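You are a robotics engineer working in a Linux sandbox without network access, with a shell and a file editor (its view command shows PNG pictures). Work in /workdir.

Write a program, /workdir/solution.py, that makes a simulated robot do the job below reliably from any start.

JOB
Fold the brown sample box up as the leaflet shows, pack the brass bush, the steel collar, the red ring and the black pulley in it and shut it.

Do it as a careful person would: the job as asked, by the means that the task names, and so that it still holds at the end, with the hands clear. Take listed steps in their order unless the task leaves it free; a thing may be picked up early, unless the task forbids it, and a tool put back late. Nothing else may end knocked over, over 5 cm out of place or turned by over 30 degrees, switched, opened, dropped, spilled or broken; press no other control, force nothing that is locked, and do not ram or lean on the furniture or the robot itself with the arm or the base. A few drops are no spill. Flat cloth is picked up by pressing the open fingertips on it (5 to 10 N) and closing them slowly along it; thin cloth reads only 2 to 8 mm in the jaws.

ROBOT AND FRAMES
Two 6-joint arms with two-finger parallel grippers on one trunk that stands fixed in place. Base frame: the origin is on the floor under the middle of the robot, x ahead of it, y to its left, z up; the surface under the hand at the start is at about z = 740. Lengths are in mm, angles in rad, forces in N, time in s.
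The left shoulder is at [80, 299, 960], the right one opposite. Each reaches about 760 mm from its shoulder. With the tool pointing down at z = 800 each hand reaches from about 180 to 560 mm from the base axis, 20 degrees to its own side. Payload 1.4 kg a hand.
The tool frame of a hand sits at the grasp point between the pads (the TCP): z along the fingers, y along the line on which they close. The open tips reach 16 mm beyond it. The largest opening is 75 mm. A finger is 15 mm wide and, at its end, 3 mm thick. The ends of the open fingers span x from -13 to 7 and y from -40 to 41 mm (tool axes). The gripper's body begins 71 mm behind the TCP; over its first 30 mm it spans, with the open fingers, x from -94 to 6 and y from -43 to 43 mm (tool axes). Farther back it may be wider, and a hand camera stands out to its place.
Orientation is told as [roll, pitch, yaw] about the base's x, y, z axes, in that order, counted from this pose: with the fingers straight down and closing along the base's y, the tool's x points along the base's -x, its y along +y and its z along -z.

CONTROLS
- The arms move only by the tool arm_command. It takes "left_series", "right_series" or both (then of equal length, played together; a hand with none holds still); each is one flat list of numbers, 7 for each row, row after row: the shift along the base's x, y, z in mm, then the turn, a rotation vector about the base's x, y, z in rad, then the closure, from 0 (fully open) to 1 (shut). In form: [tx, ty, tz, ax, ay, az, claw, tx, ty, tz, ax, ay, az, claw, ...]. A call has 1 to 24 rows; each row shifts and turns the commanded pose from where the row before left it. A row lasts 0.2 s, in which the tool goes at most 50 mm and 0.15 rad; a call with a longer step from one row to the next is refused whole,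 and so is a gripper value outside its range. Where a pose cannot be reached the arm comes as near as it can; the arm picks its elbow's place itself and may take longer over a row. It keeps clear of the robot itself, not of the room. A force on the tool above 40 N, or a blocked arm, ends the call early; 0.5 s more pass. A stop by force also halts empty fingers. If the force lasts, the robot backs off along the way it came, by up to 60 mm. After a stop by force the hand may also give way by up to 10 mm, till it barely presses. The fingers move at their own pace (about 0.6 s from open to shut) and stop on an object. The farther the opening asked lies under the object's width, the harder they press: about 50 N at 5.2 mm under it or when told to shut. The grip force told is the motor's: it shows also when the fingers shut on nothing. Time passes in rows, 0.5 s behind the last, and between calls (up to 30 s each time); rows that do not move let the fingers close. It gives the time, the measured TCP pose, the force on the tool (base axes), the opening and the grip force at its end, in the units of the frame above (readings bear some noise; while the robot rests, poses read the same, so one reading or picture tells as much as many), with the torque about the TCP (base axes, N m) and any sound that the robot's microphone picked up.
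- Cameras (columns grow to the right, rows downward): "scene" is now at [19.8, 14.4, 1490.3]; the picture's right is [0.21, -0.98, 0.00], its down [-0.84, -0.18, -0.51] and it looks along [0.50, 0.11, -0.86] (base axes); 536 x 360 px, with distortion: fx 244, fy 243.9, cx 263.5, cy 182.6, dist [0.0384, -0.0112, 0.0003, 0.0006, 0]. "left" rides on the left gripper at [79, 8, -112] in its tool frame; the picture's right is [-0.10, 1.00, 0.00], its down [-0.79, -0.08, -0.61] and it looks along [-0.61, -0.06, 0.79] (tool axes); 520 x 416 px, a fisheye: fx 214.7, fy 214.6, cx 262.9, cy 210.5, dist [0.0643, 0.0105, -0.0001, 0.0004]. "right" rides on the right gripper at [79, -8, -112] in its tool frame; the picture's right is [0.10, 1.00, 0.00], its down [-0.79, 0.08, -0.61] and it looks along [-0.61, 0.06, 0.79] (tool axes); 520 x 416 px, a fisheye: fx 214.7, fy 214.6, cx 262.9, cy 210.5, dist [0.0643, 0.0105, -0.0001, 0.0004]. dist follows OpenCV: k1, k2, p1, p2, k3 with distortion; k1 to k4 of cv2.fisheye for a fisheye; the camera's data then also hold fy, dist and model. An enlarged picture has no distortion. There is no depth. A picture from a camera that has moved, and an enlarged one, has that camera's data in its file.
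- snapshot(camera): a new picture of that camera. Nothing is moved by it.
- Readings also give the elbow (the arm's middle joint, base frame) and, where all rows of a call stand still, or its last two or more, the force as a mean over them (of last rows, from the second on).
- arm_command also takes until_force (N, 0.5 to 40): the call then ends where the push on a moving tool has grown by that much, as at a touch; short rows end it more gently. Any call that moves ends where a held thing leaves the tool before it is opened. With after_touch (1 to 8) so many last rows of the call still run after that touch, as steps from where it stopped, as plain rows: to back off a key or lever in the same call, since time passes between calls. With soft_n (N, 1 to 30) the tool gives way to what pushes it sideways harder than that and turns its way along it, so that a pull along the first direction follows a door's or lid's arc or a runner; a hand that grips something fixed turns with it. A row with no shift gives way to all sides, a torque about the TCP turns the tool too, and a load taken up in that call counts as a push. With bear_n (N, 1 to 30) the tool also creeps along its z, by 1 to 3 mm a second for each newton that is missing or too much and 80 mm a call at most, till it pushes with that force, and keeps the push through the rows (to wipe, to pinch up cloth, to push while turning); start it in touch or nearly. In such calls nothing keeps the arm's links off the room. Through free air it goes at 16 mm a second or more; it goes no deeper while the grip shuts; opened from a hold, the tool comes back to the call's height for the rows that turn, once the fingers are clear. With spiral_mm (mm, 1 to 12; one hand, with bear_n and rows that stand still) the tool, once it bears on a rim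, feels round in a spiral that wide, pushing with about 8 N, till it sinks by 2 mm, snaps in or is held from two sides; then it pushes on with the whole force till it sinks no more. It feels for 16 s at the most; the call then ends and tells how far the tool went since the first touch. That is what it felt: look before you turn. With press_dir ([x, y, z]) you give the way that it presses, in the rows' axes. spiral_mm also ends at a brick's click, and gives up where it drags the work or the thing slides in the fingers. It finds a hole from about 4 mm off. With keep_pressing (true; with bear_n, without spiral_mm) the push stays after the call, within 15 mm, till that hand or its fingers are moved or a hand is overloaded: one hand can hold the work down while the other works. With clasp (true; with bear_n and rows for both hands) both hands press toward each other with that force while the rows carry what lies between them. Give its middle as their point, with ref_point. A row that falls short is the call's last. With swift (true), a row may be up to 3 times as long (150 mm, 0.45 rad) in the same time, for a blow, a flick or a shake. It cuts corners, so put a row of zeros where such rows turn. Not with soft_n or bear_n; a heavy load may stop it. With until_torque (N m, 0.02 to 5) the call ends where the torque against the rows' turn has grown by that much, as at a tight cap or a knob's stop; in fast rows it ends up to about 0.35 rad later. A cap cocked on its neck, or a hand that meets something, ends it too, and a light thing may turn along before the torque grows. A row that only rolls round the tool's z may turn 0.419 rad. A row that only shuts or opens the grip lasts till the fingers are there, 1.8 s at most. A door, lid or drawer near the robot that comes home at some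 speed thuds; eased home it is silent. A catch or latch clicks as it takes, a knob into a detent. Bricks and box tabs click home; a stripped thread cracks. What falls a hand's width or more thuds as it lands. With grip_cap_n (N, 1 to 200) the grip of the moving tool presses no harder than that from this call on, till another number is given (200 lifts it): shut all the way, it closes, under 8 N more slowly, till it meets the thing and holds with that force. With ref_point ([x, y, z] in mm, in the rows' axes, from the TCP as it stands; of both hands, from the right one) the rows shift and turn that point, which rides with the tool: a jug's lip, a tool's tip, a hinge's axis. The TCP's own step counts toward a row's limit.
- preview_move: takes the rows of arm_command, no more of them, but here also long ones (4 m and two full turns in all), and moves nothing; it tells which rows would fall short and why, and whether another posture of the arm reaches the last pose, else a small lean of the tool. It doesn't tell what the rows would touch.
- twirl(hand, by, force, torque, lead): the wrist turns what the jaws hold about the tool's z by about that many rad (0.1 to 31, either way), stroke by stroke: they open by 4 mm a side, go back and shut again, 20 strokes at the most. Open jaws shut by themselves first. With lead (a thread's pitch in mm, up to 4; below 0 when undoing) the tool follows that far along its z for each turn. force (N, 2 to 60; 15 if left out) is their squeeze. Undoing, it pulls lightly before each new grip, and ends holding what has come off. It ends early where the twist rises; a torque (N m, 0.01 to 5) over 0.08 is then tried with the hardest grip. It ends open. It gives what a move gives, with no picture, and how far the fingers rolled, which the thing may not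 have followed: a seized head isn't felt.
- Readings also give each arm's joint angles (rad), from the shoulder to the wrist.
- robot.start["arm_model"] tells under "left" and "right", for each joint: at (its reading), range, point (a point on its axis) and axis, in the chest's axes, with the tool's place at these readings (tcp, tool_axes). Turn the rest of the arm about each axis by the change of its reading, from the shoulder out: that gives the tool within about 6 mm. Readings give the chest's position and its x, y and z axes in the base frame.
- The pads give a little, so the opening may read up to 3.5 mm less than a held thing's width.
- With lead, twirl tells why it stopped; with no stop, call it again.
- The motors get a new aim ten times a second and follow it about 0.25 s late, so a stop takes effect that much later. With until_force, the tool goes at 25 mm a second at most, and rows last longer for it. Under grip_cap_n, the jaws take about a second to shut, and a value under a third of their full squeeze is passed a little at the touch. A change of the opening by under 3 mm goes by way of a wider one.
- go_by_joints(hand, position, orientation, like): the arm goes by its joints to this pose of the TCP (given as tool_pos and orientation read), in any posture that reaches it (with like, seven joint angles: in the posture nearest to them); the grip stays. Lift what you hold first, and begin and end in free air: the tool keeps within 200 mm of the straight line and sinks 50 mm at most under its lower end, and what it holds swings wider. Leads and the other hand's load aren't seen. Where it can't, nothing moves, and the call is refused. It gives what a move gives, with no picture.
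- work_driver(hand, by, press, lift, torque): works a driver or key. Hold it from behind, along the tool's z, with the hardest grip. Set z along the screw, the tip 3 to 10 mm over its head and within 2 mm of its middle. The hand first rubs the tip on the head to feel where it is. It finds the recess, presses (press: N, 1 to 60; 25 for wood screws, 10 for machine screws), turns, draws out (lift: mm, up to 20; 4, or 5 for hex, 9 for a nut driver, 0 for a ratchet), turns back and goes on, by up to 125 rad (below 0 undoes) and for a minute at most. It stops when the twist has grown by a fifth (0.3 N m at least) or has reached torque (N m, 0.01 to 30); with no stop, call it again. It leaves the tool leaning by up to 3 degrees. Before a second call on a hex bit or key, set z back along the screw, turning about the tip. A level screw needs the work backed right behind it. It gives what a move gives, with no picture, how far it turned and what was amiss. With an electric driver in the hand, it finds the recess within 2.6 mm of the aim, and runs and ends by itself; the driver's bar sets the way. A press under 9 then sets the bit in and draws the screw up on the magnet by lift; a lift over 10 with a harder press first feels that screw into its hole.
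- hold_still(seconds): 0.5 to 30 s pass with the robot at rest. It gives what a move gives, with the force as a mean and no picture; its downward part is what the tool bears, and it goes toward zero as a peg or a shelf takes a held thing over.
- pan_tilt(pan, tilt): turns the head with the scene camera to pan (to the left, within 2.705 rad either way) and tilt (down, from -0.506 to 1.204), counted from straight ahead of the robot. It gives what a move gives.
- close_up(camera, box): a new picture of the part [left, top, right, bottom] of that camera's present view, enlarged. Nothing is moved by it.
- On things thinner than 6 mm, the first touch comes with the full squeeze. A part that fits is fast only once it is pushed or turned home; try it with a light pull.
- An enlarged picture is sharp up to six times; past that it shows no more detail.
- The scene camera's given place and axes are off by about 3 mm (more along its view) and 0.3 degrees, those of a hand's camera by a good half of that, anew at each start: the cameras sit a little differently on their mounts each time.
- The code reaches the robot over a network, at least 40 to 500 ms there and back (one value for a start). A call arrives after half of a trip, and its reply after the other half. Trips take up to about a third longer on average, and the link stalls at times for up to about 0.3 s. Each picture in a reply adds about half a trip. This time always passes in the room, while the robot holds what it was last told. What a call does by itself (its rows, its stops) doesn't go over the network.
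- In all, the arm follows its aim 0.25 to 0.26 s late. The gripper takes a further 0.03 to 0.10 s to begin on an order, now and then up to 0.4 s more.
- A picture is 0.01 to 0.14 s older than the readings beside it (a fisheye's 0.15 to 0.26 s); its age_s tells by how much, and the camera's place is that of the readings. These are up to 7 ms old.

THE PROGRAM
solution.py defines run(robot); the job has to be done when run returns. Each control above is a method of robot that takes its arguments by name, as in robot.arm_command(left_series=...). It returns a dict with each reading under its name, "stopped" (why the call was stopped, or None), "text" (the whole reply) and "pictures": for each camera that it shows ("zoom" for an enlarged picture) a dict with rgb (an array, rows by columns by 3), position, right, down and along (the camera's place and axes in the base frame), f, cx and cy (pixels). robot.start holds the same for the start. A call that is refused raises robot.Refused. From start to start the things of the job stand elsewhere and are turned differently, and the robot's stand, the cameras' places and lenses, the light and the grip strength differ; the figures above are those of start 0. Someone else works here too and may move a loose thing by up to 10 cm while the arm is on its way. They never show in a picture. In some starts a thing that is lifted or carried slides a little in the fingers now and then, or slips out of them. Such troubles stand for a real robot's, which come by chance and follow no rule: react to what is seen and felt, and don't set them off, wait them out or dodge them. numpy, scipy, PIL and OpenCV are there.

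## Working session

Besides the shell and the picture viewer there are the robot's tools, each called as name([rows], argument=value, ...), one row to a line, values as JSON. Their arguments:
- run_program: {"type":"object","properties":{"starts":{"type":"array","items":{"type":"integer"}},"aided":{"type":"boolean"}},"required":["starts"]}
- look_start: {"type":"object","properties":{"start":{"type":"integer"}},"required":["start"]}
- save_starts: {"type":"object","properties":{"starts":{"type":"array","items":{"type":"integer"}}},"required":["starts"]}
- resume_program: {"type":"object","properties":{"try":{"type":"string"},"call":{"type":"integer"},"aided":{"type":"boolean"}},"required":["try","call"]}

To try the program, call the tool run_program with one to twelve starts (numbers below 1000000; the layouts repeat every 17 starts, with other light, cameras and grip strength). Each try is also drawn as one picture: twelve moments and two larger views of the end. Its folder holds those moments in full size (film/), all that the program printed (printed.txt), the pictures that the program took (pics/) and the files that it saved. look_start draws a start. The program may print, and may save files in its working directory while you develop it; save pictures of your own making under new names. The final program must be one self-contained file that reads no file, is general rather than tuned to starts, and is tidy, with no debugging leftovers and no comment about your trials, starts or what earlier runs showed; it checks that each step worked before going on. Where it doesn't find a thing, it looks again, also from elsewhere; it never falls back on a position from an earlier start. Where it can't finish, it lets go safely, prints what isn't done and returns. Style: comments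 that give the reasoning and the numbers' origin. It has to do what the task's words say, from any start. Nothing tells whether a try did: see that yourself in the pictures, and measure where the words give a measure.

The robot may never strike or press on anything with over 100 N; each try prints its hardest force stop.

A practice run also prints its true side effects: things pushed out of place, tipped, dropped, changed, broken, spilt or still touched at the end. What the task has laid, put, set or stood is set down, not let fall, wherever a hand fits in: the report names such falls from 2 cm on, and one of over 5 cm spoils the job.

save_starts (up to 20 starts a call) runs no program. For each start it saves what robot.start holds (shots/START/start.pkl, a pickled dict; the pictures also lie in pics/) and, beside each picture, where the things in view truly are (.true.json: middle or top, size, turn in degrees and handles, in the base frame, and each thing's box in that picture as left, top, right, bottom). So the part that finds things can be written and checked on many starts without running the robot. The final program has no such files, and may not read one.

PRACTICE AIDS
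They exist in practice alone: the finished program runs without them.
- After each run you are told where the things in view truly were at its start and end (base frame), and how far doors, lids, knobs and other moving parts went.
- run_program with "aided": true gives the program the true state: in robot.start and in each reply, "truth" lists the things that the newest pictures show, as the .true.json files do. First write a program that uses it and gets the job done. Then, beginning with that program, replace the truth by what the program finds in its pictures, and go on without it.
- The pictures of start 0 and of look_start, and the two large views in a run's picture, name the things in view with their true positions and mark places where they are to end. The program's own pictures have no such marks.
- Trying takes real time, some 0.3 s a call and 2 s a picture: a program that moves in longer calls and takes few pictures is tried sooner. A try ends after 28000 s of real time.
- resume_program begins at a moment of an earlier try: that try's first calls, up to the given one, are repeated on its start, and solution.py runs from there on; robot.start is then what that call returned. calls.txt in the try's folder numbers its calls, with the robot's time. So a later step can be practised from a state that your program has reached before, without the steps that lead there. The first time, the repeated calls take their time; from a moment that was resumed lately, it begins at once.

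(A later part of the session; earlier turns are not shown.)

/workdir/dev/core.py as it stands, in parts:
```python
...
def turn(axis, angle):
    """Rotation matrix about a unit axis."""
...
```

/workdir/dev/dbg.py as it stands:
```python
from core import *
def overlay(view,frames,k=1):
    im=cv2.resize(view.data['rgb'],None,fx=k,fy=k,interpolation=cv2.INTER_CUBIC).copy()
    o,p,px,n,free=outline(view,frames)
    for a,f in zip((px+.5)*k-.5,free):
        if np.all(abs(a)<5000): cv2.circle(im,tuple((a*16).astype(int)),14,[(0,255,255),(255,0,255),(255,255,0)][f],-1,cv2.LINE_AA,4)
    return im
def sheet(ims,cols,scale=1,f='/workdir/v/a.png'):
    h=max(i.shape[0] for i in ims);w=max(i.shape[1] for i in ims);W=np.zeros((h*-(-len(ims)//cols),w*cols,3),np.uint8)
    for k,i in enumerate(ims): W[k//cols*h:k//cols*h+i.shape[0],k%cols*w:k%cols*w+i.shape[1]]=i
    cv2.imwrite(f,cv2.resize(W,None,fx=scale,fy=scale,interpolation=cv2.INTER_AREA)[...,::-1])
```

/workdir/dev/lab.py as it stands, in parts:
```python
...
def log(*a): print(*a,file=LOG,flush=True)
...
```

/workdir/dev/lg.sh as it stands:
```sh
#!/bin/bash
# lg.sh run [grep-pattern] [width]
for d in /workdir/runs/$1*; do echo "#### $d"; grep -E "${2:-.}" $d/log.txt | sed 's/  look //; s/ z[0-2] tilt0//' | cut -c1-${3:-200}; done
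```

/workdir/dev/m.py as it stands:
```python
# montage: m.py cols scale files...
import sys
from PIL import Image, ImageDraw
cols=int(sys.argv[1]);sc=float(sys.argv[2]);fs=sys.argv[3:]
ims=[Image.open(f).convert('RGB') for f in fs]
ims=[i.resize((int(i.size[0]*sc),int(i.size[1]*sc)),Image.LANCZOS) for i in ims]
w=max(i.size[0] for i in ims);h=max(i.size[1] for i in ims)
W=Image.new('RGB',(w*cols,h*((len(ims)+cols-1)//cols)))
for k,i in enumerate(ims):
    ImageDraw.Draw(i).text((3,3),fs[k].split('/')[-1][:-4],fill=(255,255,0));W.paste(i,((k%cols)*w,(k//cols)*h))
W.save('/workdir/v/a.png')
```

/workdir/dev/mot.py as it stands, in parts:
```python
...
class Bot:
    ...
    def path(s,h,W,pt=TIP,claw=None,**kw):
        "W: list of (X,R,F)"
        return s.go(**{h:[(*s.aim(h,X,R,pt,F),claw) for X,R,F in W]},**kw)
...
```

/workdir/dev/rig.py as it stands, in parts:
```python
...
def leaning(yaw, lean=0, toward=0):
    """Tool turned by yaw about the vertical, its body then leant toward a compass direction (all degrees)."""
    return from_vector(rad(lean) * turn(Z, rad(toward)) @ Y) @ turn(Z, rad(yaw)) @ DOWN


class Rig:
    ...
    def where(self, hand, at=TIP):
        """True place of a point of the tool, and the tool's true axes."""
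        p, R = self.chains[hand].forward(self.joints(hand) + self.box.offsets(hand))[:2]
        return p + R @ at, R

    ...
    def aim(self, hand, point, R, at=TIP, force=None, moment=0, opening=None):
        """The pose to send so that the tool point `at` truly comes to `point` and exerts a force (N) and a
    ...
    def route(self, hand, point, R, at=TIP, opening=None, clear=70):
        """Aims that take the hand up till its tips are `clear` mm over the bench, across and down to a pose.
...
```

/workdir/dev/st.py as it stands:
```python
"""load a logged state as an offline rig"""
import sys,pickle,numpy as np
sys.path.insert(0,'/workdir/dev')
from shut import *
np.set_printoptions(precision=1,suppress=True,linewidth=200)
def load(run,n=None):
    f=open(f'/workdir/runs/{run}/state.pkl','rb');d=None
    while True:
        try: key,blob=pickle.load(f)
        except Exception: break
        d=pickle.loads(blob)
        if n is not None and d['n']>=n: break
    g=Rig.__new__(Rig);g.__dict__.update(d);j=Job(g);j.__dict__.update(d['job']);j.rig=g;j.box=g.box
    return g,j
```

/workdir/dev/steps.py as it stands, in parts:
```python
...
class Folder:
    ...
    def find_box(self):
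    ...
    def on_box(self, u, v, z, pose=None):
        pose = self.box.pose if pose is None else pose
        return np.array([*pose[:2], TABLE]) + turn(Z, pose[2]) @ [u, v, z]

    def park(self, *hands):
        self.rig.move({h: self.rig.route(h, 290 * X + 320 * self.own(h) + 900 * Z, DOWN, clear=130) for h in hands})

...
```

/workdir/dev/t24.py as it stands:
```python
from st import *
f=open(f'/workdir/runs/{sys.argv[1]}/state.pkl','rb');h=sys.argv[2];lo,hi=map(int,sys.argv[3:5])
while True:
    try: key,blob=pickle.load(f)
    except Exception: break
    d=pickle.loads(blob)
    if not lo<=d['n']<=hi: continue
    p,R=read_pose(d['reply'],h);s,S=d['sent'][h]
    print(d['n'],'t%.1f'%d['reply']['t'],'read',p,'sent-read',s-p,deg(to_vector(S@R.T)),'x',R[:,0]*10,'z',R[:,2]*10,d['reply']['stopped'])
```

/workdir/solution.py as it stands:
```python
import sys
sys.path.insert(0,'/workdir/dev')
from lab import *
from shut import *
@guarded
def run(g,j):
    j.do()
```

```bash
cd /workdir/dev; python3 t24.py 083_start101 left 3 31 | cut -c1-170; python3 t24.py 083_start105 left 68 78 | cut -c1-170
```

```text
3 t7.5 read [325.5 298.7 931.6] sent-read [ 0.5  2.  -2.2] [-0.3 -0.1  0. ] x [-7.8 -0.1 -6.3] z [ 6.3  0.1 -7.8] None
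4 t7.5 read [325.5 298.7 931.6] sent-read [ 0.5  2.  -2.2] [-0.3 -0.1  0. ] x [-7.8 -0.1 -6.3] z [ 6.3  0.1 -7.8] None
5 t13.8 read [227.1 272.2 810.2] sent-read [-0.6 -1.3 -5.3] [-0.3  0.2 -0.2] x [-3.4  9.3 -1.6] z [ 0.5 -1.5 -9.9] None
6 t13.8 read [227.1 272.2 810.2] sent-read [-0.6 -1.3 -5.3] [-0.3  0.2 -0.2] x [-3.4  9.3 -1.6] z [ 0.5 -1.5 -9.9] None
7 t15.1 read [226.3 272.3 806.6] sent-read [  0.7   4.3 -29.4] [-0.8  0.5 -0.5] x [-3.4  9.3 -1.6] z [ 0.5 -1.5 -9.9] None
8 t16.5 read [224.3 266.9 855.8] sent-read [  2.4   3.9 -26.6] [-0.2  0.1 -0.1] x [-3.4  9.3 -1.6] z [ 0.5 -1.5 -9.9] None
9 t20.7 read [327.4 292.8 952.6] sent-read [  2.    6.9 -28.8] [-0.3 -0.5 -0.1] x [-7.8 -0.1 -6.2] z [ 6.2  0.  -7.8] None
10 t20.7 read [327.4 292.8 952.6] sent-read [  2.    6.9 -28.8] [-0.3 -0.5 -0.1] x [-7.8 -0.1 -6.2] z [ 6.2  0.  -7.8] None
11 t25.3 read [225.5 265.3 830.1] sent-read [  0.5   4.3 -30.4] [-0.6  0.8 -0.7] x [-3.4  9.3 -1.6] z [ 0.6 -1.5 -9.9] None
12 t25.3 read [225.5 265.3 830.1] sent-read [  0.5   4.3 -30.4] [-0.6  0.8 -0.7] x [-3.4  9.3 -1.6] z [ 0.6 -1.5 -9.9] None
13 t26.8 read [224.1 269.7 812.9] sent-read [ -3.8  13.4 -57.5] [-1.2  0.8 -0.6] x [-3.4  9.3 -1.6] z [ 0.5 -1.5 -9.9] None
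14 t27.7 read [224.1 269.7 812.9] sent-read [-15.3  22.7 -95.7] [-1.7  0.9 -0.5] x [-3.4  9.3 -1.6] z [ 0.5 -1.5 -9.9] None
15 t28.5 read [224.1 269.7 812.9] sent-read [ -23.1   23.  -105.2] [-1.9  1.6 -0.5] x [-3.4  9.3 -1.6] z [ 0.5 -1.5 -9.9] None
16 t30.1 read [249.2 258.6 875.4] sent-read [ -21.2   23.1 -101.8] [-1.4  1.1 -0.6] x [-3.3  9.3 -1.5] z [ 0.5 -1.4 -9.9] None
17 t34.7 read [372.8 304.2 968.1] sent-read [ -23.2   23.2 -105.2] [-1.4 -0.8 -1. ] x [-8.   0.2 -6. ] z [ 6.   0.6 -8. ] None
18 t34.7 read [372.8 304.2 968.1] sent-read [ -23.2   23.2 -105.2] [-1.4 -0.8 -1. ] x [-8.   0.2 -6. ] z [ 6.   0.6 -8. ] None
19 t39.6 read [243.  263.4 854.8] sent-read [ -22.8   21.  -106.5] [-1.6  1.7 -0.9] x [-3.4  9.3 -1.6] z [ 0.6 -1.5 -9.9] None
20 t39.6 read [243.  263.4 854.8] sent-read [ -22.8   21.  -106.5] [-1.6  1.7 -0.9] x [-3.4  9.3 -1.6] z [ 0.6 -1.5 -9.9] None
21 t41.5 read [214.6 269.8 833.1] sent-read [ -44.7   28.4 -121.9] [-2.2  1.7 -0.4] x [-3.3  9.3 -1.6] z [ 0.5 -1.5 -9.9] None
22 t42.8 read [226.1 261.7 862.2] sent-read [ -42.7   27.1 -119. ] [-1.7  1.4 -0.8] x [-3.3  9.3 -1.6] z [ 0.5 -1.5 -9.9] None
23 t44.4 read [ 229.1  261.2 1037.4] sent-read [  97.5   69.5 -222.4] [-14.9 -25.6  69. ] x [-3.2  9.3 -1.6] z [ 0.5 -1.5 -9.9] None
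24 t44.4 read [ 229.1  261.2 1037.4] sent-read [  97.5   69.5 -222.4] [-14.9 -25.6  69. ] x [-3.2  9.3 -1.6] z [ 0.5 -1.5 -9.9] None
25 t44.4 read [ 229.1  261.2 1037.4] sent-read [  97.5   69.5 -222.4] [-14.9 -25.6  69. ] x [-3.2  9.3 -1.6] z [ 0.5 -1.5 -9.9] None
26 t44.4 read [ 229.1  261.2 1037.4] sent-read [  97.5   69.5 -222.4] [-14.9 -25.6  69. ] x [-3.2  9.3 -1.6] z [ 0.5 -1.5 -9.9] None
27 t47.7 read [ 228.5  259.3 1037.7] sent-read [ -50.9   32.9 -314. ] [-2.   2.   0.1] x [-3.2  9.4 -1.6] z [ 0.5 -1.5 -9.9] None
28 t47.7 read [ 228.5  259.3 1037.7] sent-read [ -50.9   32.9 -314. ] [-2.   2.   0.1] x [-3.2  9.4 -1.6] z [ 0.5 -1.5 -9.9] None
29 t49.0 read [ 228.5  259.4 1037.9] sent-read [ -95.3   53.1 -274.5] [-13.7 -25.6  70.3] x [-3.2  9.4 -1.6] z [ 0.5 -1.5 -9.9] None
30 t50.4 read [ 228.5  259.5 1037.9] sent-read [-151.9   47.2 -332.1] [ 4.4 12.8 71.8] x [-3.2  9.4 -1.6] z [ 0.5 -1.5 -9.9] None
68 t108.0 read [257.4 173.4 773.7] sent-read [-1.8  0.3 -0.2] [ 0.   0.4 -0.1] x [ 1.8  9.8 -0.1] z [  0.3  -0.2 -10. ] None
69 t109.6 read [257.2 169.6 763.9] sent-read [-1.9 -0.4 -0.3] [-0.2  0.1  0.1] x [ 1.8  9.8 -0.2] z [  0.3  -0.3 -10. ] None
70 t111.4 read [254.  170.  756.7] sent-read [-4.8 -0.4 -5.5] [-0.3  0.9  0.1] x [ 1.8  9.8 -0.3] z [  0.2  -0.4 -10. ] None
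71 t112.2 read [253.1 169.6 756.1] sent-read [-12.7   2.4  -8.9] [-0.3  2.8  0.2] x [ 1.8  9.8 -0.3] z [  0.1  -0.4 -10. ] None
72 t113.0 read [253.1 169.5 755.6] sent-read [-18.4   1.4 -18. ] [-1.5  4.9  0.5] x [ 1.8  9.8 -0.3] z [  0.1  -0.3 -10. ] None
73 t114.8 read [254.6 169.5 755.6] sent-read [-19.9   1.4 -18. ] [-1.5  5.3  0.3] x [ 1.8  9.8 -0.3] z [  0.2  -0.3 -10. ] None
74 t115.9 read [254.1 169.7 755.6] sent-read [  0.5 -11.1 -18.4] [-1.  20.5 -1.1] x [ 1.7  9.8 -0.3] z [  0.1  -0.3 -10. ] None
75 t116.9 read [249.  171.2 756. ] sent-read [  5.6 -12.6 -18.8] [-1.4 19.4 -0.7] x [ 1.8  9.8 -0.3] z [ -0.1  -0.3 -10. ] None
76 t117.7 read [248.9 171.2 756.2] sent-read [ 7.3 -3.1 59. ] [-0.3  1.   0.1] x [ 1.8  9.8 -0.3] z [ -0.1  -0.3 -10. ] None
77 t118.5 read [248.9 171.2 756.2] sent-read [-1.7 -0.5 77.4] [-0.2  0.1  0.1] x [ 1.8  9.8 -0.3] z [ -0.1  -0.3 -10. ] None
```

```bash
cd /workdir; grep -h "out of reach" runs/*/log.txt | sed -E 's/[0-9]+(\.[0-9]+)?/N/g' | sort | uniq -c | sort -rn | head -12 | cut -c1-250; cat dev/pv.py | head -30; dev/lg.sh 083_start105 . 150 | tail -22
```

```text
     44    > left hand out of reach, approached as far as the arm can: row N (row N: joint N at its end (N is at the shoulder); short by N mm and N rad)
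     28     raise Trouble(reply['stopped'] or 'a pose was out of reach')
     21    > left hand out of reach, approached as far as the arm can: row N (row N: the arm would meet the other arm; short by N mm and N rad)
     15    > N left hand out of reach, approached as far as the arm can: row N (row N: the arm would meet the robot's body; short by N mm and N rad)
     14 rig.Trouble: a pose was out of reach
      4    > N right hand out of reach, approached as far as the arm can: row N (row N: the arm would meet the robot's body; short by N mm and N rad)
      4    > N left hand out of reach, approached as far as the arm can: row N (row N: the arm can't take that pose from this posture; short by N mm and N rad)
      4    > N left hand out of reach, approached as far as the arm can: row N (row N: joint N at its end (N is at the shoulder); short by N mm and N rad)
      3   !! N TROUBLE a pose was out of reach @ sides:N bring:N drag:N move:N
      3   !! N TROUBLE a pose was out of reach @ sides:N bring:N clear_bench:N survey:N move:N
      3    > N left hand out of reach, approached as far as the arm can: row N (row N: the arm would meet the other arm; short by N mm and N rad)
      2   !! N a pose was out of reach
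"""all saved views with corrected cameras and the true part places"""
import pickle,glob,json
from steps import *
np.set_printoptions(precision=2,suppress=True,linewidth=200)
NAMES=('brass bush','black pulley','steel collar','red ring')
def true(s):
    T={}
    for f in glob.glob(f'/workdir/shots/{s}/pics/*.true.json'):
        J=json.load(open(f))
        for t in (J if isinstance(J,list) else J['things']):
            if t['name'] in NAMES: T[t['name']]=np.array(t['centre'])
    return T
class R0:
    def __init__(s,st): s.start=st
def start_views(s):
    g=Rig(R0(pickle.load(open(f'/workdir/shots/{s}/start.pkl','rb'))));j=Folder(g);j.find_box();out=[]
    for c in ('scene','left','right'):
        v=g.box.view(g.reply['pictures'][c],c,g.joints(c) if c in HANDS else None);out.append((f's{s}{c}',v,true(s)))
    return out
def run_views(run):
    s=int(run.split('start')[1]);g=Rig(R0(pickle.load(open(f'/workdir/shots/{s}/start.pkl','rb'))));out=[]
    for f in sorted(glob.glob(f'/workdir/runs/{run}/view*.pkl')):
        data,c,q,x,P,grey,ta=pickle.load(open(f,'rb'));g.box.x,g.box.P,g.box.casts=x,P,grey
        T=true(s);n=int(f[-7:-4])
        if run=='073_start15' and n>4: T['brass bush']=np.array([659,524,750.])
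        out.append((f'{run}#{n}{c}',g.box.view(data,c,q),T))
    return out
if __name__=='__main__':
    V=[v for s in range(34) for v in start_views(s)]+[v for s in (3,6,10,15) for v in run_views(f'073_start{s}')]+run_views('078_start5')
    pickle.dump(V,open('/tmp/pv.pkl','wb'))
right 1.00 178 d0 #55 t84 box 319,77,154 (true 319,78,155) 
left 0.99 140 d0 #59 t92 box 381,126,174 (true 372,126,172) 
left 0.99 139 d0 #61 t94 box 377,126,173 (true 372,126,172) 
left 0.99 138 d0 #63 t97 box 376,127,173 (true 372,126,172) 
scene 0.97 249 d0 #66 t103 box 366,127,170 (true 365,128,170) 
left 0.99 154 d0 #68 t108 box 365,128,170 (true 365,128,170) 
   > 72 left hand out of reach, approached as far as the arm can: row 1 (row 1: the arm would meet the robot's body; short by 6.0 mm and 0.017 rad)
    73 shut side+ w61.6 g8 F [-0.6 -0.3 14.7] M [-0.2 -1.2  0.4] 
   > 74 left hand out of reach, approached as far as the arm can: row 2 (row 2: the arm would meet the robot's body; short by 10.0 mm and 0.035 rad)
   > 76 left hand out of reach, approached as far as the arm can: row 1 (row 1: the arm would meet the robot's body; short by 16.0 mm and 0.122 rad)
  !! 76 TROUBLE a pose was out of reach @ sides:140 stand_up:285 roll:211 move:129
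   > 77 left hand out of reach, approached as far as the arm can: row 1 (row 1: the arm would meet the robot's body; short by 10.0 mm and 0.0 rad)
  File "/workdir/dev/shut.py", line 194, in back_off
    self.recover()
  File "/workdir/dev/parts.py", line 214, in recover
    rig.push(hand, [rig.aim(hand, point * [1, 1, 0] + (TABLE + 80) * Z, R)], step=15)
  File "/workdir/dev/rig.py", line 135, in push
    return self.move({hand: way}, **options)
  File "/workdir/dev/rig.py", line 129, in move
    raise Trouble(reply['stopped'] or 'a pose was out of reach')
rig.Trouble: a pose was out of reach
END #77 t118 box 365,128,170 (true 363,129,170) 
```

```bash
cd /workdir/dev; time python3 dry.py sN,sF,wN,wF
```

```text
     345 355 365 375 385 395 405 415 425 435 445
sN
  50  ok  ok  ok  ok  ok  ok  ok  ok  ok  ok  ok 
  80  ok  ok  ok  ok  ok  ok  ok  ok  ok  ok  ok 
 110  ok  ok  ok  ok  ok  ok  ok  ok  ok  ok  ok 
 140  ok  ok  ok  ok  ok  ok  ok  ok  ok  ok  ok 
 170  ok  ok  ok  ok  ok  ok  ok  ok  ok  ok   . 
sF
  50  ok  ok  ok  ok  ok  ok  ok  ok  ok  ok  ok 
  80  ok  ok  ok  ok  ok  ok  ok  ok  ok  ok  ok 
 110  ok  ok  ok  ok  ok  ok  ok  ok  ok  ok  ok 
 140  ok  ok  ok  ok  ok  ok  ok  ok  ok  ok  ok 
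 170  ok  ok  ok  ok  ok  ok  ok  ok  ok  ok  ok 
wN
  50  ok  ok  ok  ok  ok  ok  ok  ok  ok  ok   . 
  80  ok  ok  ok  ok  ok  ok  ok  ok  ok  ok  ok 
 110  ok  ok  ok  ok  ok  ok  ok  ok  ok  ok  ok 
 140  ok  ok  ok  ok  ok  ok  ok  ok  ok  ok  ok 
 170  ok  ok  ok  ok  ok  ok  ok  ok  ok  ok  ok 
wF
  50  ok  ok  ok  ok  ok  ok  ok  ok  ok  ok  ok 
  80  ok  ok  ok  ok  ok  ok  ok  ok  ok  ok  ok 
 110  ok  ok  ok  ok  ok  ok  ok  ok  ok  ok  ok 
 140  ok  ok  ok  ok  ok  ok  ok  ok  ok  ok  ok 
 170  ok  ok  ok  ok  ok  ok  ok  ok  ok  ok  ok 
real	1m3.736s
user	1m0.613s
sys	0m0.156s
```

```bash
cd /workdir/dev; cat t18.py; cat > t31.py <<'E'
from st import *
run=sys.argv[1]
for n in range(int(sys.argv[2]),int(sys.argv[3])+1):
    g,j=load(run,n);p=g.box.pose
    print(n,'box',np.r_[p[:2],deg(p[2])],*[f"{h} tip {g.where(h)[0]-TABLE*Z} inbox {(g.where(h)[0]-j.on_box(0,0,0))@turn(Z,p[2])} F {np.array(g.reply[h+'_force'])}" for h in HANDS])
E
python3 t31.py 083_start105 55 65; python3 m.py 2 1 ../runs/083_start105/ov0{55,59,63,66}.png; (python3 dry.py eF,eB,fr,fl,lid > /tmp/dry1.txt &)
```

```text
import sys
from st import *
f=open(f'/workdir/runs/{sys.argv[1]}/state.pkl','rb');h=sys.argv[2];lo,hi=map(int,sys.argv[3:5])
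while True:
    try: key,blob=pickle.load(f)
    except Exception: break
    d=pickle.loads(blob)
    if not lo<=d['n']<=hi: continue
    g=Rig.__new__(Rig);g.__dict__.update(d);p,R=g.where(h);P=g.box.pose;T=turn(Z,P[2])
    print(d['n'],(p-[*P[:2],TABLE])@T,'x',R[:,0]@T*10,'z',R[:,2]@T*10,'F',np.array(d['reply'][h+'_force'])@T,'w',d['reply'][h+'_grip_width'])
55 box [319.1  76.8 154.5] left tip [432.3 182.5  29.6] inbox [ -56.6 -144.1   29.6] F [-0.5 -0.4  0.8] right tip [ 301.2 -105.8   30.6] inbox [-62.5 172.6  30.6] F [-0.4 -0.9 -0.3]
56 box [319.1  76.8 154.5] left tip [429.3 180.2  11.7] inbox [ -54.9 -140.8   11.7] F [0.1 0.6 0.9] right tip [ 296.6 -101.3   12.8] inbox [-56.4 170.5  12.8] F [-0.1 -0.4  0.5]
57 box [319.1  76.8 154.5] left tip [427.1 181.3   2.9] inbox [ -52.5 -140.8    2.9] F [2.4 1.6 7.7] right tip [ 293.4 -103.6    3.9] inbox [-54.5 173.9   3.9] F [ 0.1 -3.2  8.6]
58 box [386.9 129.4 178.6] left tip [442.9 272.7   2.4] inbox [ -52.4 -144.6    2.4] F [-1.2 -2.4  8.2] right tip [437.  -49.6   3.8] inbox [-54.6 177.7   3.8] F [-5.4 -2.7  6. ]
59 box [380.8 126.2 174. ] left tip [446.6 272.4   4.6] inbox [ -50.1 -152.3    4.6] F [-1.2 -2.4  8.2] right tip [437.1 -48.7   3.8] inbox [-74.3 168.    3.8] F [-5.4 -2.7  6. ]
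60 box [380.5 124.3 175.1] left tip [443.4 271.9   4.6] inbox [ -50.1 -152.4    4.6] F [ 1.4 -0.4  8.8] right tip [440.2 -49.6   4. ] inbox [-74.3 168.2   4. ] F [-3.7 -2.3  7.5]
61 box [377.1 125.7 173.4] left tip [444.3 271.8   4.3] inbox [ -49.9 -152.9    4.3] F [ 1.4 -0.4  8.8] right tip [440.3 -49.7   4. ] inbox [-82.9 166.9   4. ] F [-3.7 -2.3  7.5]
62 box [377.3 126.1 173.3] left tip [444.6 272.1   4.3] inbox [ -49.9 -152.8    4.3] F [3.4 0.5 8.2] right tip [440.3 -49.2   4. ] inbox [-82.9 166.8   4. ] F [-4.8 -2.9  7.9]
63 box [375.7 126.7 173.1] left tip [443.6 272.    4.3] inbox [ -50.  -152.3    4.3] F [3.4 0.5 8.2] right tip [440.3 -49.3   4. ] inbox [-85.3 166.9   4. ] F [-4.8 -2.9  7.9]
64 box [375.7 126.7 173.1] left tip [444.2 260.5  44.5] inbox [ -51.9 -141.1   44.5] F [-0.3  0.9  0. ] right tip [406.7 -48.9  44.1] inbox [-51.9 170.6  44.1] F [ 0.6  0.8 -0.4]
65 box [375.7 126.7 173.1] left tip [444.3 260.4  44.6] inbox [ -52.1 -141.    44.6] F [ 0.7  0.6 -0.5] right tip [ 291.2 -316.9  156.6] inbox [ 30.7 450.5 156.6] F [ 1.2 -0.3 -0.5]
```

View /workdir/v/a.png

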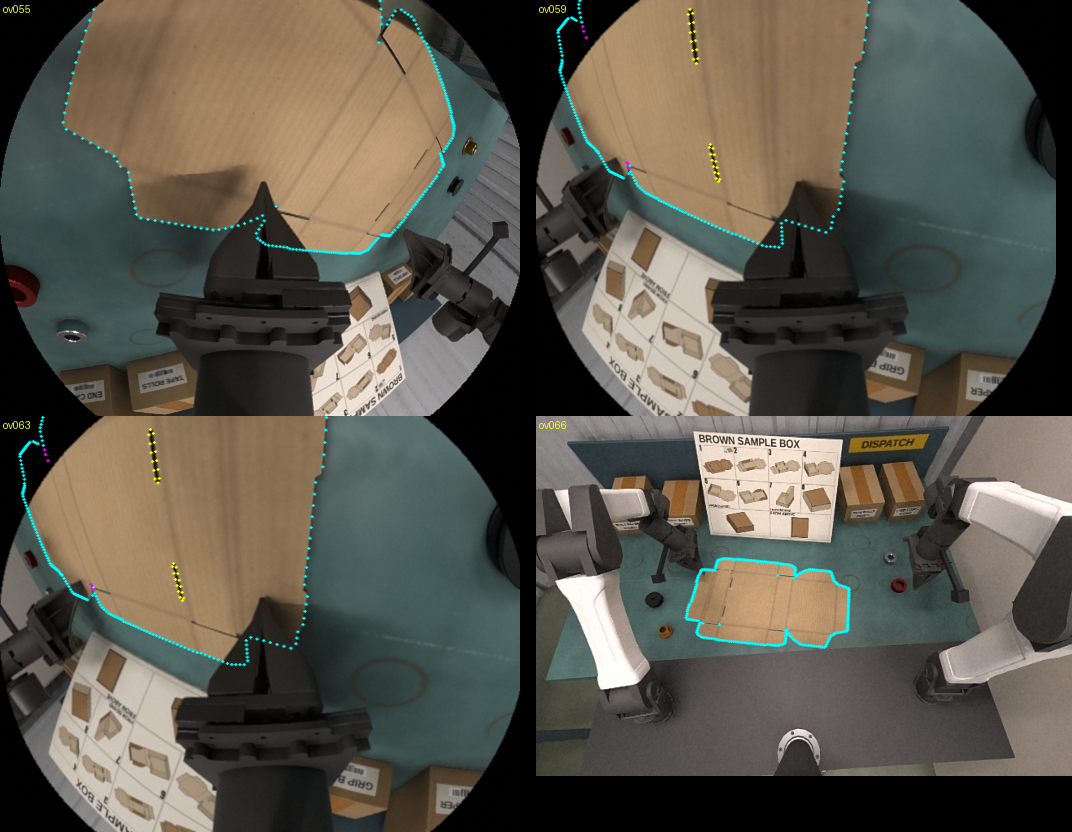

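```bash
cd /workdir; grep -l preview runs/*/solution.py 2>/dev/null | head; ls runs/029*/ | head; grep -h -A8 preview runs/029*/solution.py | head -40; head -c 1500 runs/029*/printed.txt; grep -rh "preview" runs/0[012]*/calls.txt | wc -l
```

```text
runs/029_start15/solution.py
calls.txt
film
film.png
log.txt
pics
printed.txt
solution.py
state.pkl
        p,R=g.sent[h];t=g.robot.preview_move(left_series=[float(x) for x in (*(a[0]-p),*to_vector(a[1]@R.T),1-w/75)])['text']
        if not hasattr(g,'shown') and 'body' in t: g.shown=1;log(t[:400])
        return 'B' if 'body' in t else 's' if 'short by' in t else '.'
    for name,tests in (('side+',dict(R1=(-18,1.5,-3,23,70),R2=(-10,1.5,55,18,50),Phov=(30,60,-22,0,45),P=(-15,15,47,5,0))),('side-',dict(R1=(-18,1.5,-3,23,70),R2=(-10,1.5,55,18,50),Phov=(30,60,-18,0,45),P=(-15,15,47,5,0)))):
        for tag,t in tests.items():
            log(name,tag,*['p%d '%p+''.join(ok(name,xc,110,p,*t) for xc in range(315,421,15)) for p in (0,15,30)])
157
```

```bash
cd /workdir; cp solution.py dev/driver.py; cat > solution.py <<'E'
import sys
sys.path.insert(0,'/workdir/dev')
from lab import *
from shut import *
@guarded
def run(g,j):
    h='left';j.find_box();j.park(*HANDS)
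    def ok(place,R,w=72):
        try: way=g.route(h,place+50*Z,R,opening=w)[:-2]+[g.aim(h,place,R,force=-4*Z)]
        except Trouble: return 'x'
        rows=g.rows(h,way,1000,10)
        t=g.robot.preview_move(left_series=np.ravel(rows).tolist())['text']
        if not hasattr(g,'shown') and 'body' in t: g.shown=1;log(len(rows),t[:600])
        return 'B' if 'body' in t else 's' if 'short by' in t else '.'
    for y in (150,271,400):
      for lean in (10,30):
        log('y',y,'lean',lean,'x 210..300/15')
        for yaw in (0,-30,-60,-90,-120,-150,180,60,90,120):
            log('  %4d'%yaw,''.join(ok(np.array([x,y,TABLE]),leaning(yaw,lean,yaw+180)) for x in range(210,301,15)))
E
cat /tmp/dry1.txt
```

```text
     345 355 365 375 385 395 405 415 425 435 445
eF
  50  ok  ok  ok  ok  ok  ok  ok  ok  ok  ok  ok 
  80  ok  ok  ok  ok  ok  ok  ok  ok  ok  ok  ok 
 110  ok  ok  ok  ok  ok  ok  ok  ok  ok  ok  ok 
 140  ok  ok  ok  ok  ok  ok  ok  ok  ok  ok  ok 
 170  ok  ok  ok  ok  ok  ok  ok  ok  ok  ok  ok 
eB
  50   .   .   .   .   .   .   .   .   .   .   . 
  80  ok  ok  ok  ok  ok   .   .   .   .   .   . 
 110  ok  ok  ok  ok  ok  ok  ok   .   .   .   . 
 140  ok  ok  ok  ok  ok  ok  ok  ok  ok   .   . 
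 170  ok  ok  ok  ok  ok  ok  ok  ok  ok  ok   . 
fr
  50  ok  ok  ok  ok  ok  ok  ok  ok  ok  ok  ok 
  80  ok  ok  ok  ok  ok  ok  ok  ok  ok  ok  ok 
 110  ok  ok  ok  ok  ok  ok  ok  ok  ok  ok  ok 
 140  ok  ok  ok  ok  ok  ok  ok  ok  ok  ok  ok 
 170  ok  ok  ok  ok  ok  ok  ok  ok  ok  ok  ok 
fl
  50  ok  ok  ok  ok  ok  ok  ok  ok  ok  ok  ok 
  80  ok  ok  ok  ok  ok  ok  ok  ok  ok  ok  ok 
 110  ok  ok  ok  ok  ok  ok  ok  ok  ok  ok  ok 
 140  ok  ok  ok  ok  ok  ok  ok  ok  ok  ok  ok 
 170  ok  ok  ok  ok  ok  ok  ok  ok  ok  ok  ok 
lid
  50  ok  ok  ok  ok  ok  ok  ok  ok  ok  ok  ok 
  80  ok  ok  ok  ok  ok  ok  ok  ok  ok  ok  ok 
 110  ok  ok  ok  ok  ok  ok  ok  ok  ok  ok  ok 
 140  ok  ok  ok  ok  ok  ok  ok  ok  ok  ok  ok 
 170  ok  ok  ok  ok  ok  ok  ok  ok  ok  ok  ok 
```

run_program(starts=[101])

```text
start 101: the program ran to its end; ended at 40 s after 263 calls; force stops 0; side effects: none; picture: runs/084_start101/film.png
truly, at the start (base frame, mm): brown sample box middle [337.0, 34.0, 741.0], turned 156.0 degrees; brass bush middle [426.0, 267.0, 750.0], turned -120.0 degrees; brown sample box inside top [336.0, 32.0, 743.0], turned 156.0 degrees; steel collar middle [414.0, -435.0, 748.0], turned 108.0 degrees; red ring middle [373.0, -348.0, 749.0], turned 89.0 degrees; black pulley middle [232.0, 271.0, 749.0], turned -57.0 degrees; brown sample box left lid wing middle [352.0, -191.0, 741.0], turned to 0.0 degrees (shut 90.0, open 0.0); brown sample box front wall middle [378.0, 126.0, 741.0], turned to -0.0 degrees (shut 90.0, open 0.0); brown sample box right front ear middle [273.0, 174.0, 741.0], turned to -0.0 degrees (shut 90.0, open 0.0); brown sample box wall top middle [389.0, 151.0, 741.0],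 turned to -0.0 degrees (shut 90.0, open 0.0); brown sample box left back ear middle [401.0, -105.0, 741.0], turned to 0.0 degrees (shut 90.0, open 0.0); brown sample box right side middle [231.0, 81.0, 741.0], turned to 0.0 degrees (shut 90.0, open 0.0); brown sample box lid middle [257.0, -146.0, 741.0], turned to 0.0 degrees (shut 90.0, open 0.0); brown sample box inner wall middle [400.0, 175.0, 741.0], turned to 0.0 degrees (shut 90.0, open 0.0); brown sample box back wall middle [296.0, -58.0, 741.0], turned to -0.0 degrees (shut 90.0, open 0.0); brown sample box lid flap middle [220.0, -229.0, 741.0], turned to 0.0 degrees (shut 90.0, open 0.0)
truly, at the end (base frame, mm): brown sample box middle [337.0, 34.0, 741.0], turned 156.0 degrees; brass bush middle [426.0, 267.0, 750.0], turned -120.0 degrees; brown sample box inside top [336.0, 32.0, 743.0], turned 156.0 degrees; steel collar middle [414.0, -435.0, 748.0], turned 108.0 degrees; red ring middle [373.0, -348.0, 749.0], turned 89.0 degrees; black pulley middle [232.0, 271.0, 749.0], turned -57.0 degrees; brown sample box lid flap middle [220.0, -229.0, 741.0], turned to 0.0 degrees (shut 90.0, open 0.0); brown sample box left lid wing middle [352.0, -191.0, 741.0], turned to 0.0 degrees (shut 90.0, open 0.0); brown sample box right front ear middle [273.0, 174.0, 741.0], turned to -0.0 degrees (shut 90.0, open 0.0); brown sample box lid middle [257.0, -146.0, 741.0], turned to 0.0 degrees (shut 90.0, open 0.0); brown sample box inner wall middle [400.0, 175.0, 741.0], turned to 0.0 degrees (shut 90.0, open 0.0); brown sample box wall top middle [389.0, 151.0, 741.0], turned to -0.0 degrees (shut 90.0, open 0.0); brown sample box front wall middle [378.0, 126.0, 741.0], turned to -0.0 degrees (shut 90.0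, open 0.0); brown sample box left back ear middle [401.0, -105.0, 741.0], turned to 0.0 degrees (shut 90.0, open 0.0); brown sample box right side middle [231.0, 81.0, 741.0], turned to 0.0 degrees (shut 90.0, open 0.0); brown sample box right lid wing middle [159.0, -106.0, 741.0], turned to 0.0 degrees (shut 90.0, open 0.0)
truly, parts that move: brown sample box left lid wing turns from 90 (shut) to 0 (open) degrees: 0 at the start, 0 to 0 on the way, 0 at the end; brown sample box front wall turns from 90 (shut) to 0 (open) degrees: -0 at the start, -0 to -0 on the way, -0 at the end; brown sample box right front ear turns from 90 (shut) to 0 (open) degrees: -0 at the start, -0 to -0 on the way, -0 at the end; brown sample box wall top turns from 90 (shut) to 0 (open) degrees: -0 at the start, -0 to -0 on the way, -0 at the end; brown sample box left back ear turns from 90 (shut) to 0 (open) degrees: 0 at the start, 0 to 0 on the way, 0 at the end; brown sample box right side turns from 90 (shut) to 0 (open) degrees: 0 at the start, 0 to 0 on the way, 0 at the end; brown sample box lid turns from 90 (shut) to 0 (open) degrees: 0 at the start, 0 to 0 on the way, 0 at the end; brown sample box inner wall turns from 90 (shut) to 0 (open) degrees: 0 at the start, 0 to 0 on the way, 0 at the end
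```

```bash
cd /workdir; cat runs/084*/log.txt | paste -sd' ' | sed 's/ y /\ny /g' | cut -c1-900; cat /tmp/dry1.txt
```

```text
y 150 lean 10 x 210..300/15 6 left hand would fall short: row 6 (row 6: the arm would meet the robot's body; short by 18.0 mm and 0.0 rad; no clear posture reaches the last pose from here; it does with the tool turned by [0.0, 0.262, 0.0] rad about the base axes)      0 BBBBBB.    -30 BBBBB..    -60 BB.....    -90 BB.....   -120 BBBB...   -150 BBBB...    180 xxxxxxx     60 BBB....     90 xxxxxxx    120 xxxxxxx
y 150 lean 30 x 210..300/15      0 BBBBBBB    -30 BBBBBBB    -60 BBB....    -90 BB.....   -120 BBB....   -150 xxxxxxx    180 xxxxxxx     60 xxBB...     90 xxxxxxx    120 xxxxxxx
y 271 lean 10 x 210..300/15      0 BBBBBB.    -30 BBBBB..    -60 BB.....    -90 BB.....   -120 BBBB...   -150 xxxxxxx    180 xxxxxxx     60 BBB....     90 BB.....    120 xxxxxxx
y 271 lean 30 x 210..300/15      0 xxxBBBB    -30 xxxBBBB    -60 BBB....    -90 BB.....   -120 xxxxxxx   -150 xxxxxxx    180 xxxxxxx     60 BBBB...     90 xx.....    120 xxxxxxx
y 400 lean 10 x 210..300/15      0 BBBBBB.    -30 B......    -60 BB.....    -90 xB.....   -120 xxxxxxx   -150 xxxxxxx    180 xxxxxxx     60 BBB....     90 BB.....    120 BBBB...
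y 400 lean 30 x 210..300/15      0 BBBBBBB    -30 BBB....    -60 BBB....    -90 xxxxxxx   -120 xxxxxxx   -150 xxxxxxx    180 xxxxxxx     60 BBBBB..     90 BB.....    120 BBB.... END #1 t8 box 338,32,156 
     345 355 365 375 385 395 405 415 425 435 445
eF
  50  ok  ok  ok  ok  ok  ok  ok  ok  ok  ok  ok 
  80  ok  ok  ok  ok  ok  ok  ok  ok  ok  ok  ok 
 110  ok  ok  ok  ok  ok  ok  ok  ok  ok  ok  ok 
 140  ok  ok  ok  ok  ok  ok  ok  ok  ok  ok  ok 
 170  ok  ok  ok  ok  ok  ok  ok  ok  ok  ok  ok 
eB
  50   .   .   .   .   .   .   .   .   .   .   . 
  80  ok  ok  ok  ok  ok   .   .   .   .   .   . 
 110  ok  ok  ok  ok  ok  ok  ok   .   .   .   . 
 140  ok  ok  ok  ok  ok  ok  ok  ok  ok   .   . 
 170  ok  ok  ok  ok  ok  ok  ok  ok  ok  ok   . 
fr
  50  ok  ok  ok  ok  ok  ok  ok  ok  ok  ok  ok 
  80  ok  ok  ok  ok  ok  ok  ok  ok  ok  ok  ok 
 110  ok  ok  ok  ok  ok  ok  ok  ok  ok  ok  ok 
 140  ok  ok  ok  ok  ok  ok  ok  ok  ok  ok  ok 
 170  ok  ok  ok  ok  ok  ok  ok  ok  ok  ok  ok 
fl
  50  ok  ok  ok  ok  ok  ok  ok  ok  ok  ok  ok 
  80  ok  ok  ok  ok  ok  ok  ok  ok  ok  ok  ok 
 110  ok  ok  ok  ok  ok  ok  ok  ok  ok  ok  ok 
 140  ok  ok  ok  ok  ok  ok  ok  ok  ok  ok  ok 
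 170  ok  ok  ok  ok  ok  ok  ok  ok  ok  ok  ok 
lid
  50  ok  ok  ok  ok  ok  ok  ok  ok  ok  ok  ok 
  80  ok  ok  ok  ok  ok  ok  ok  ok  ok  ok  ok 
 110  ok  ok  ok  ok  ok  ok  ok  ok  ok  ok  ok 
 140  ok  ok  ok  ok  ok  ok  ok  ok  ok  ok  ok 
 170  ok  ok  ok  ok  ok  ok  ok  ok  ok  ok  ok 
```

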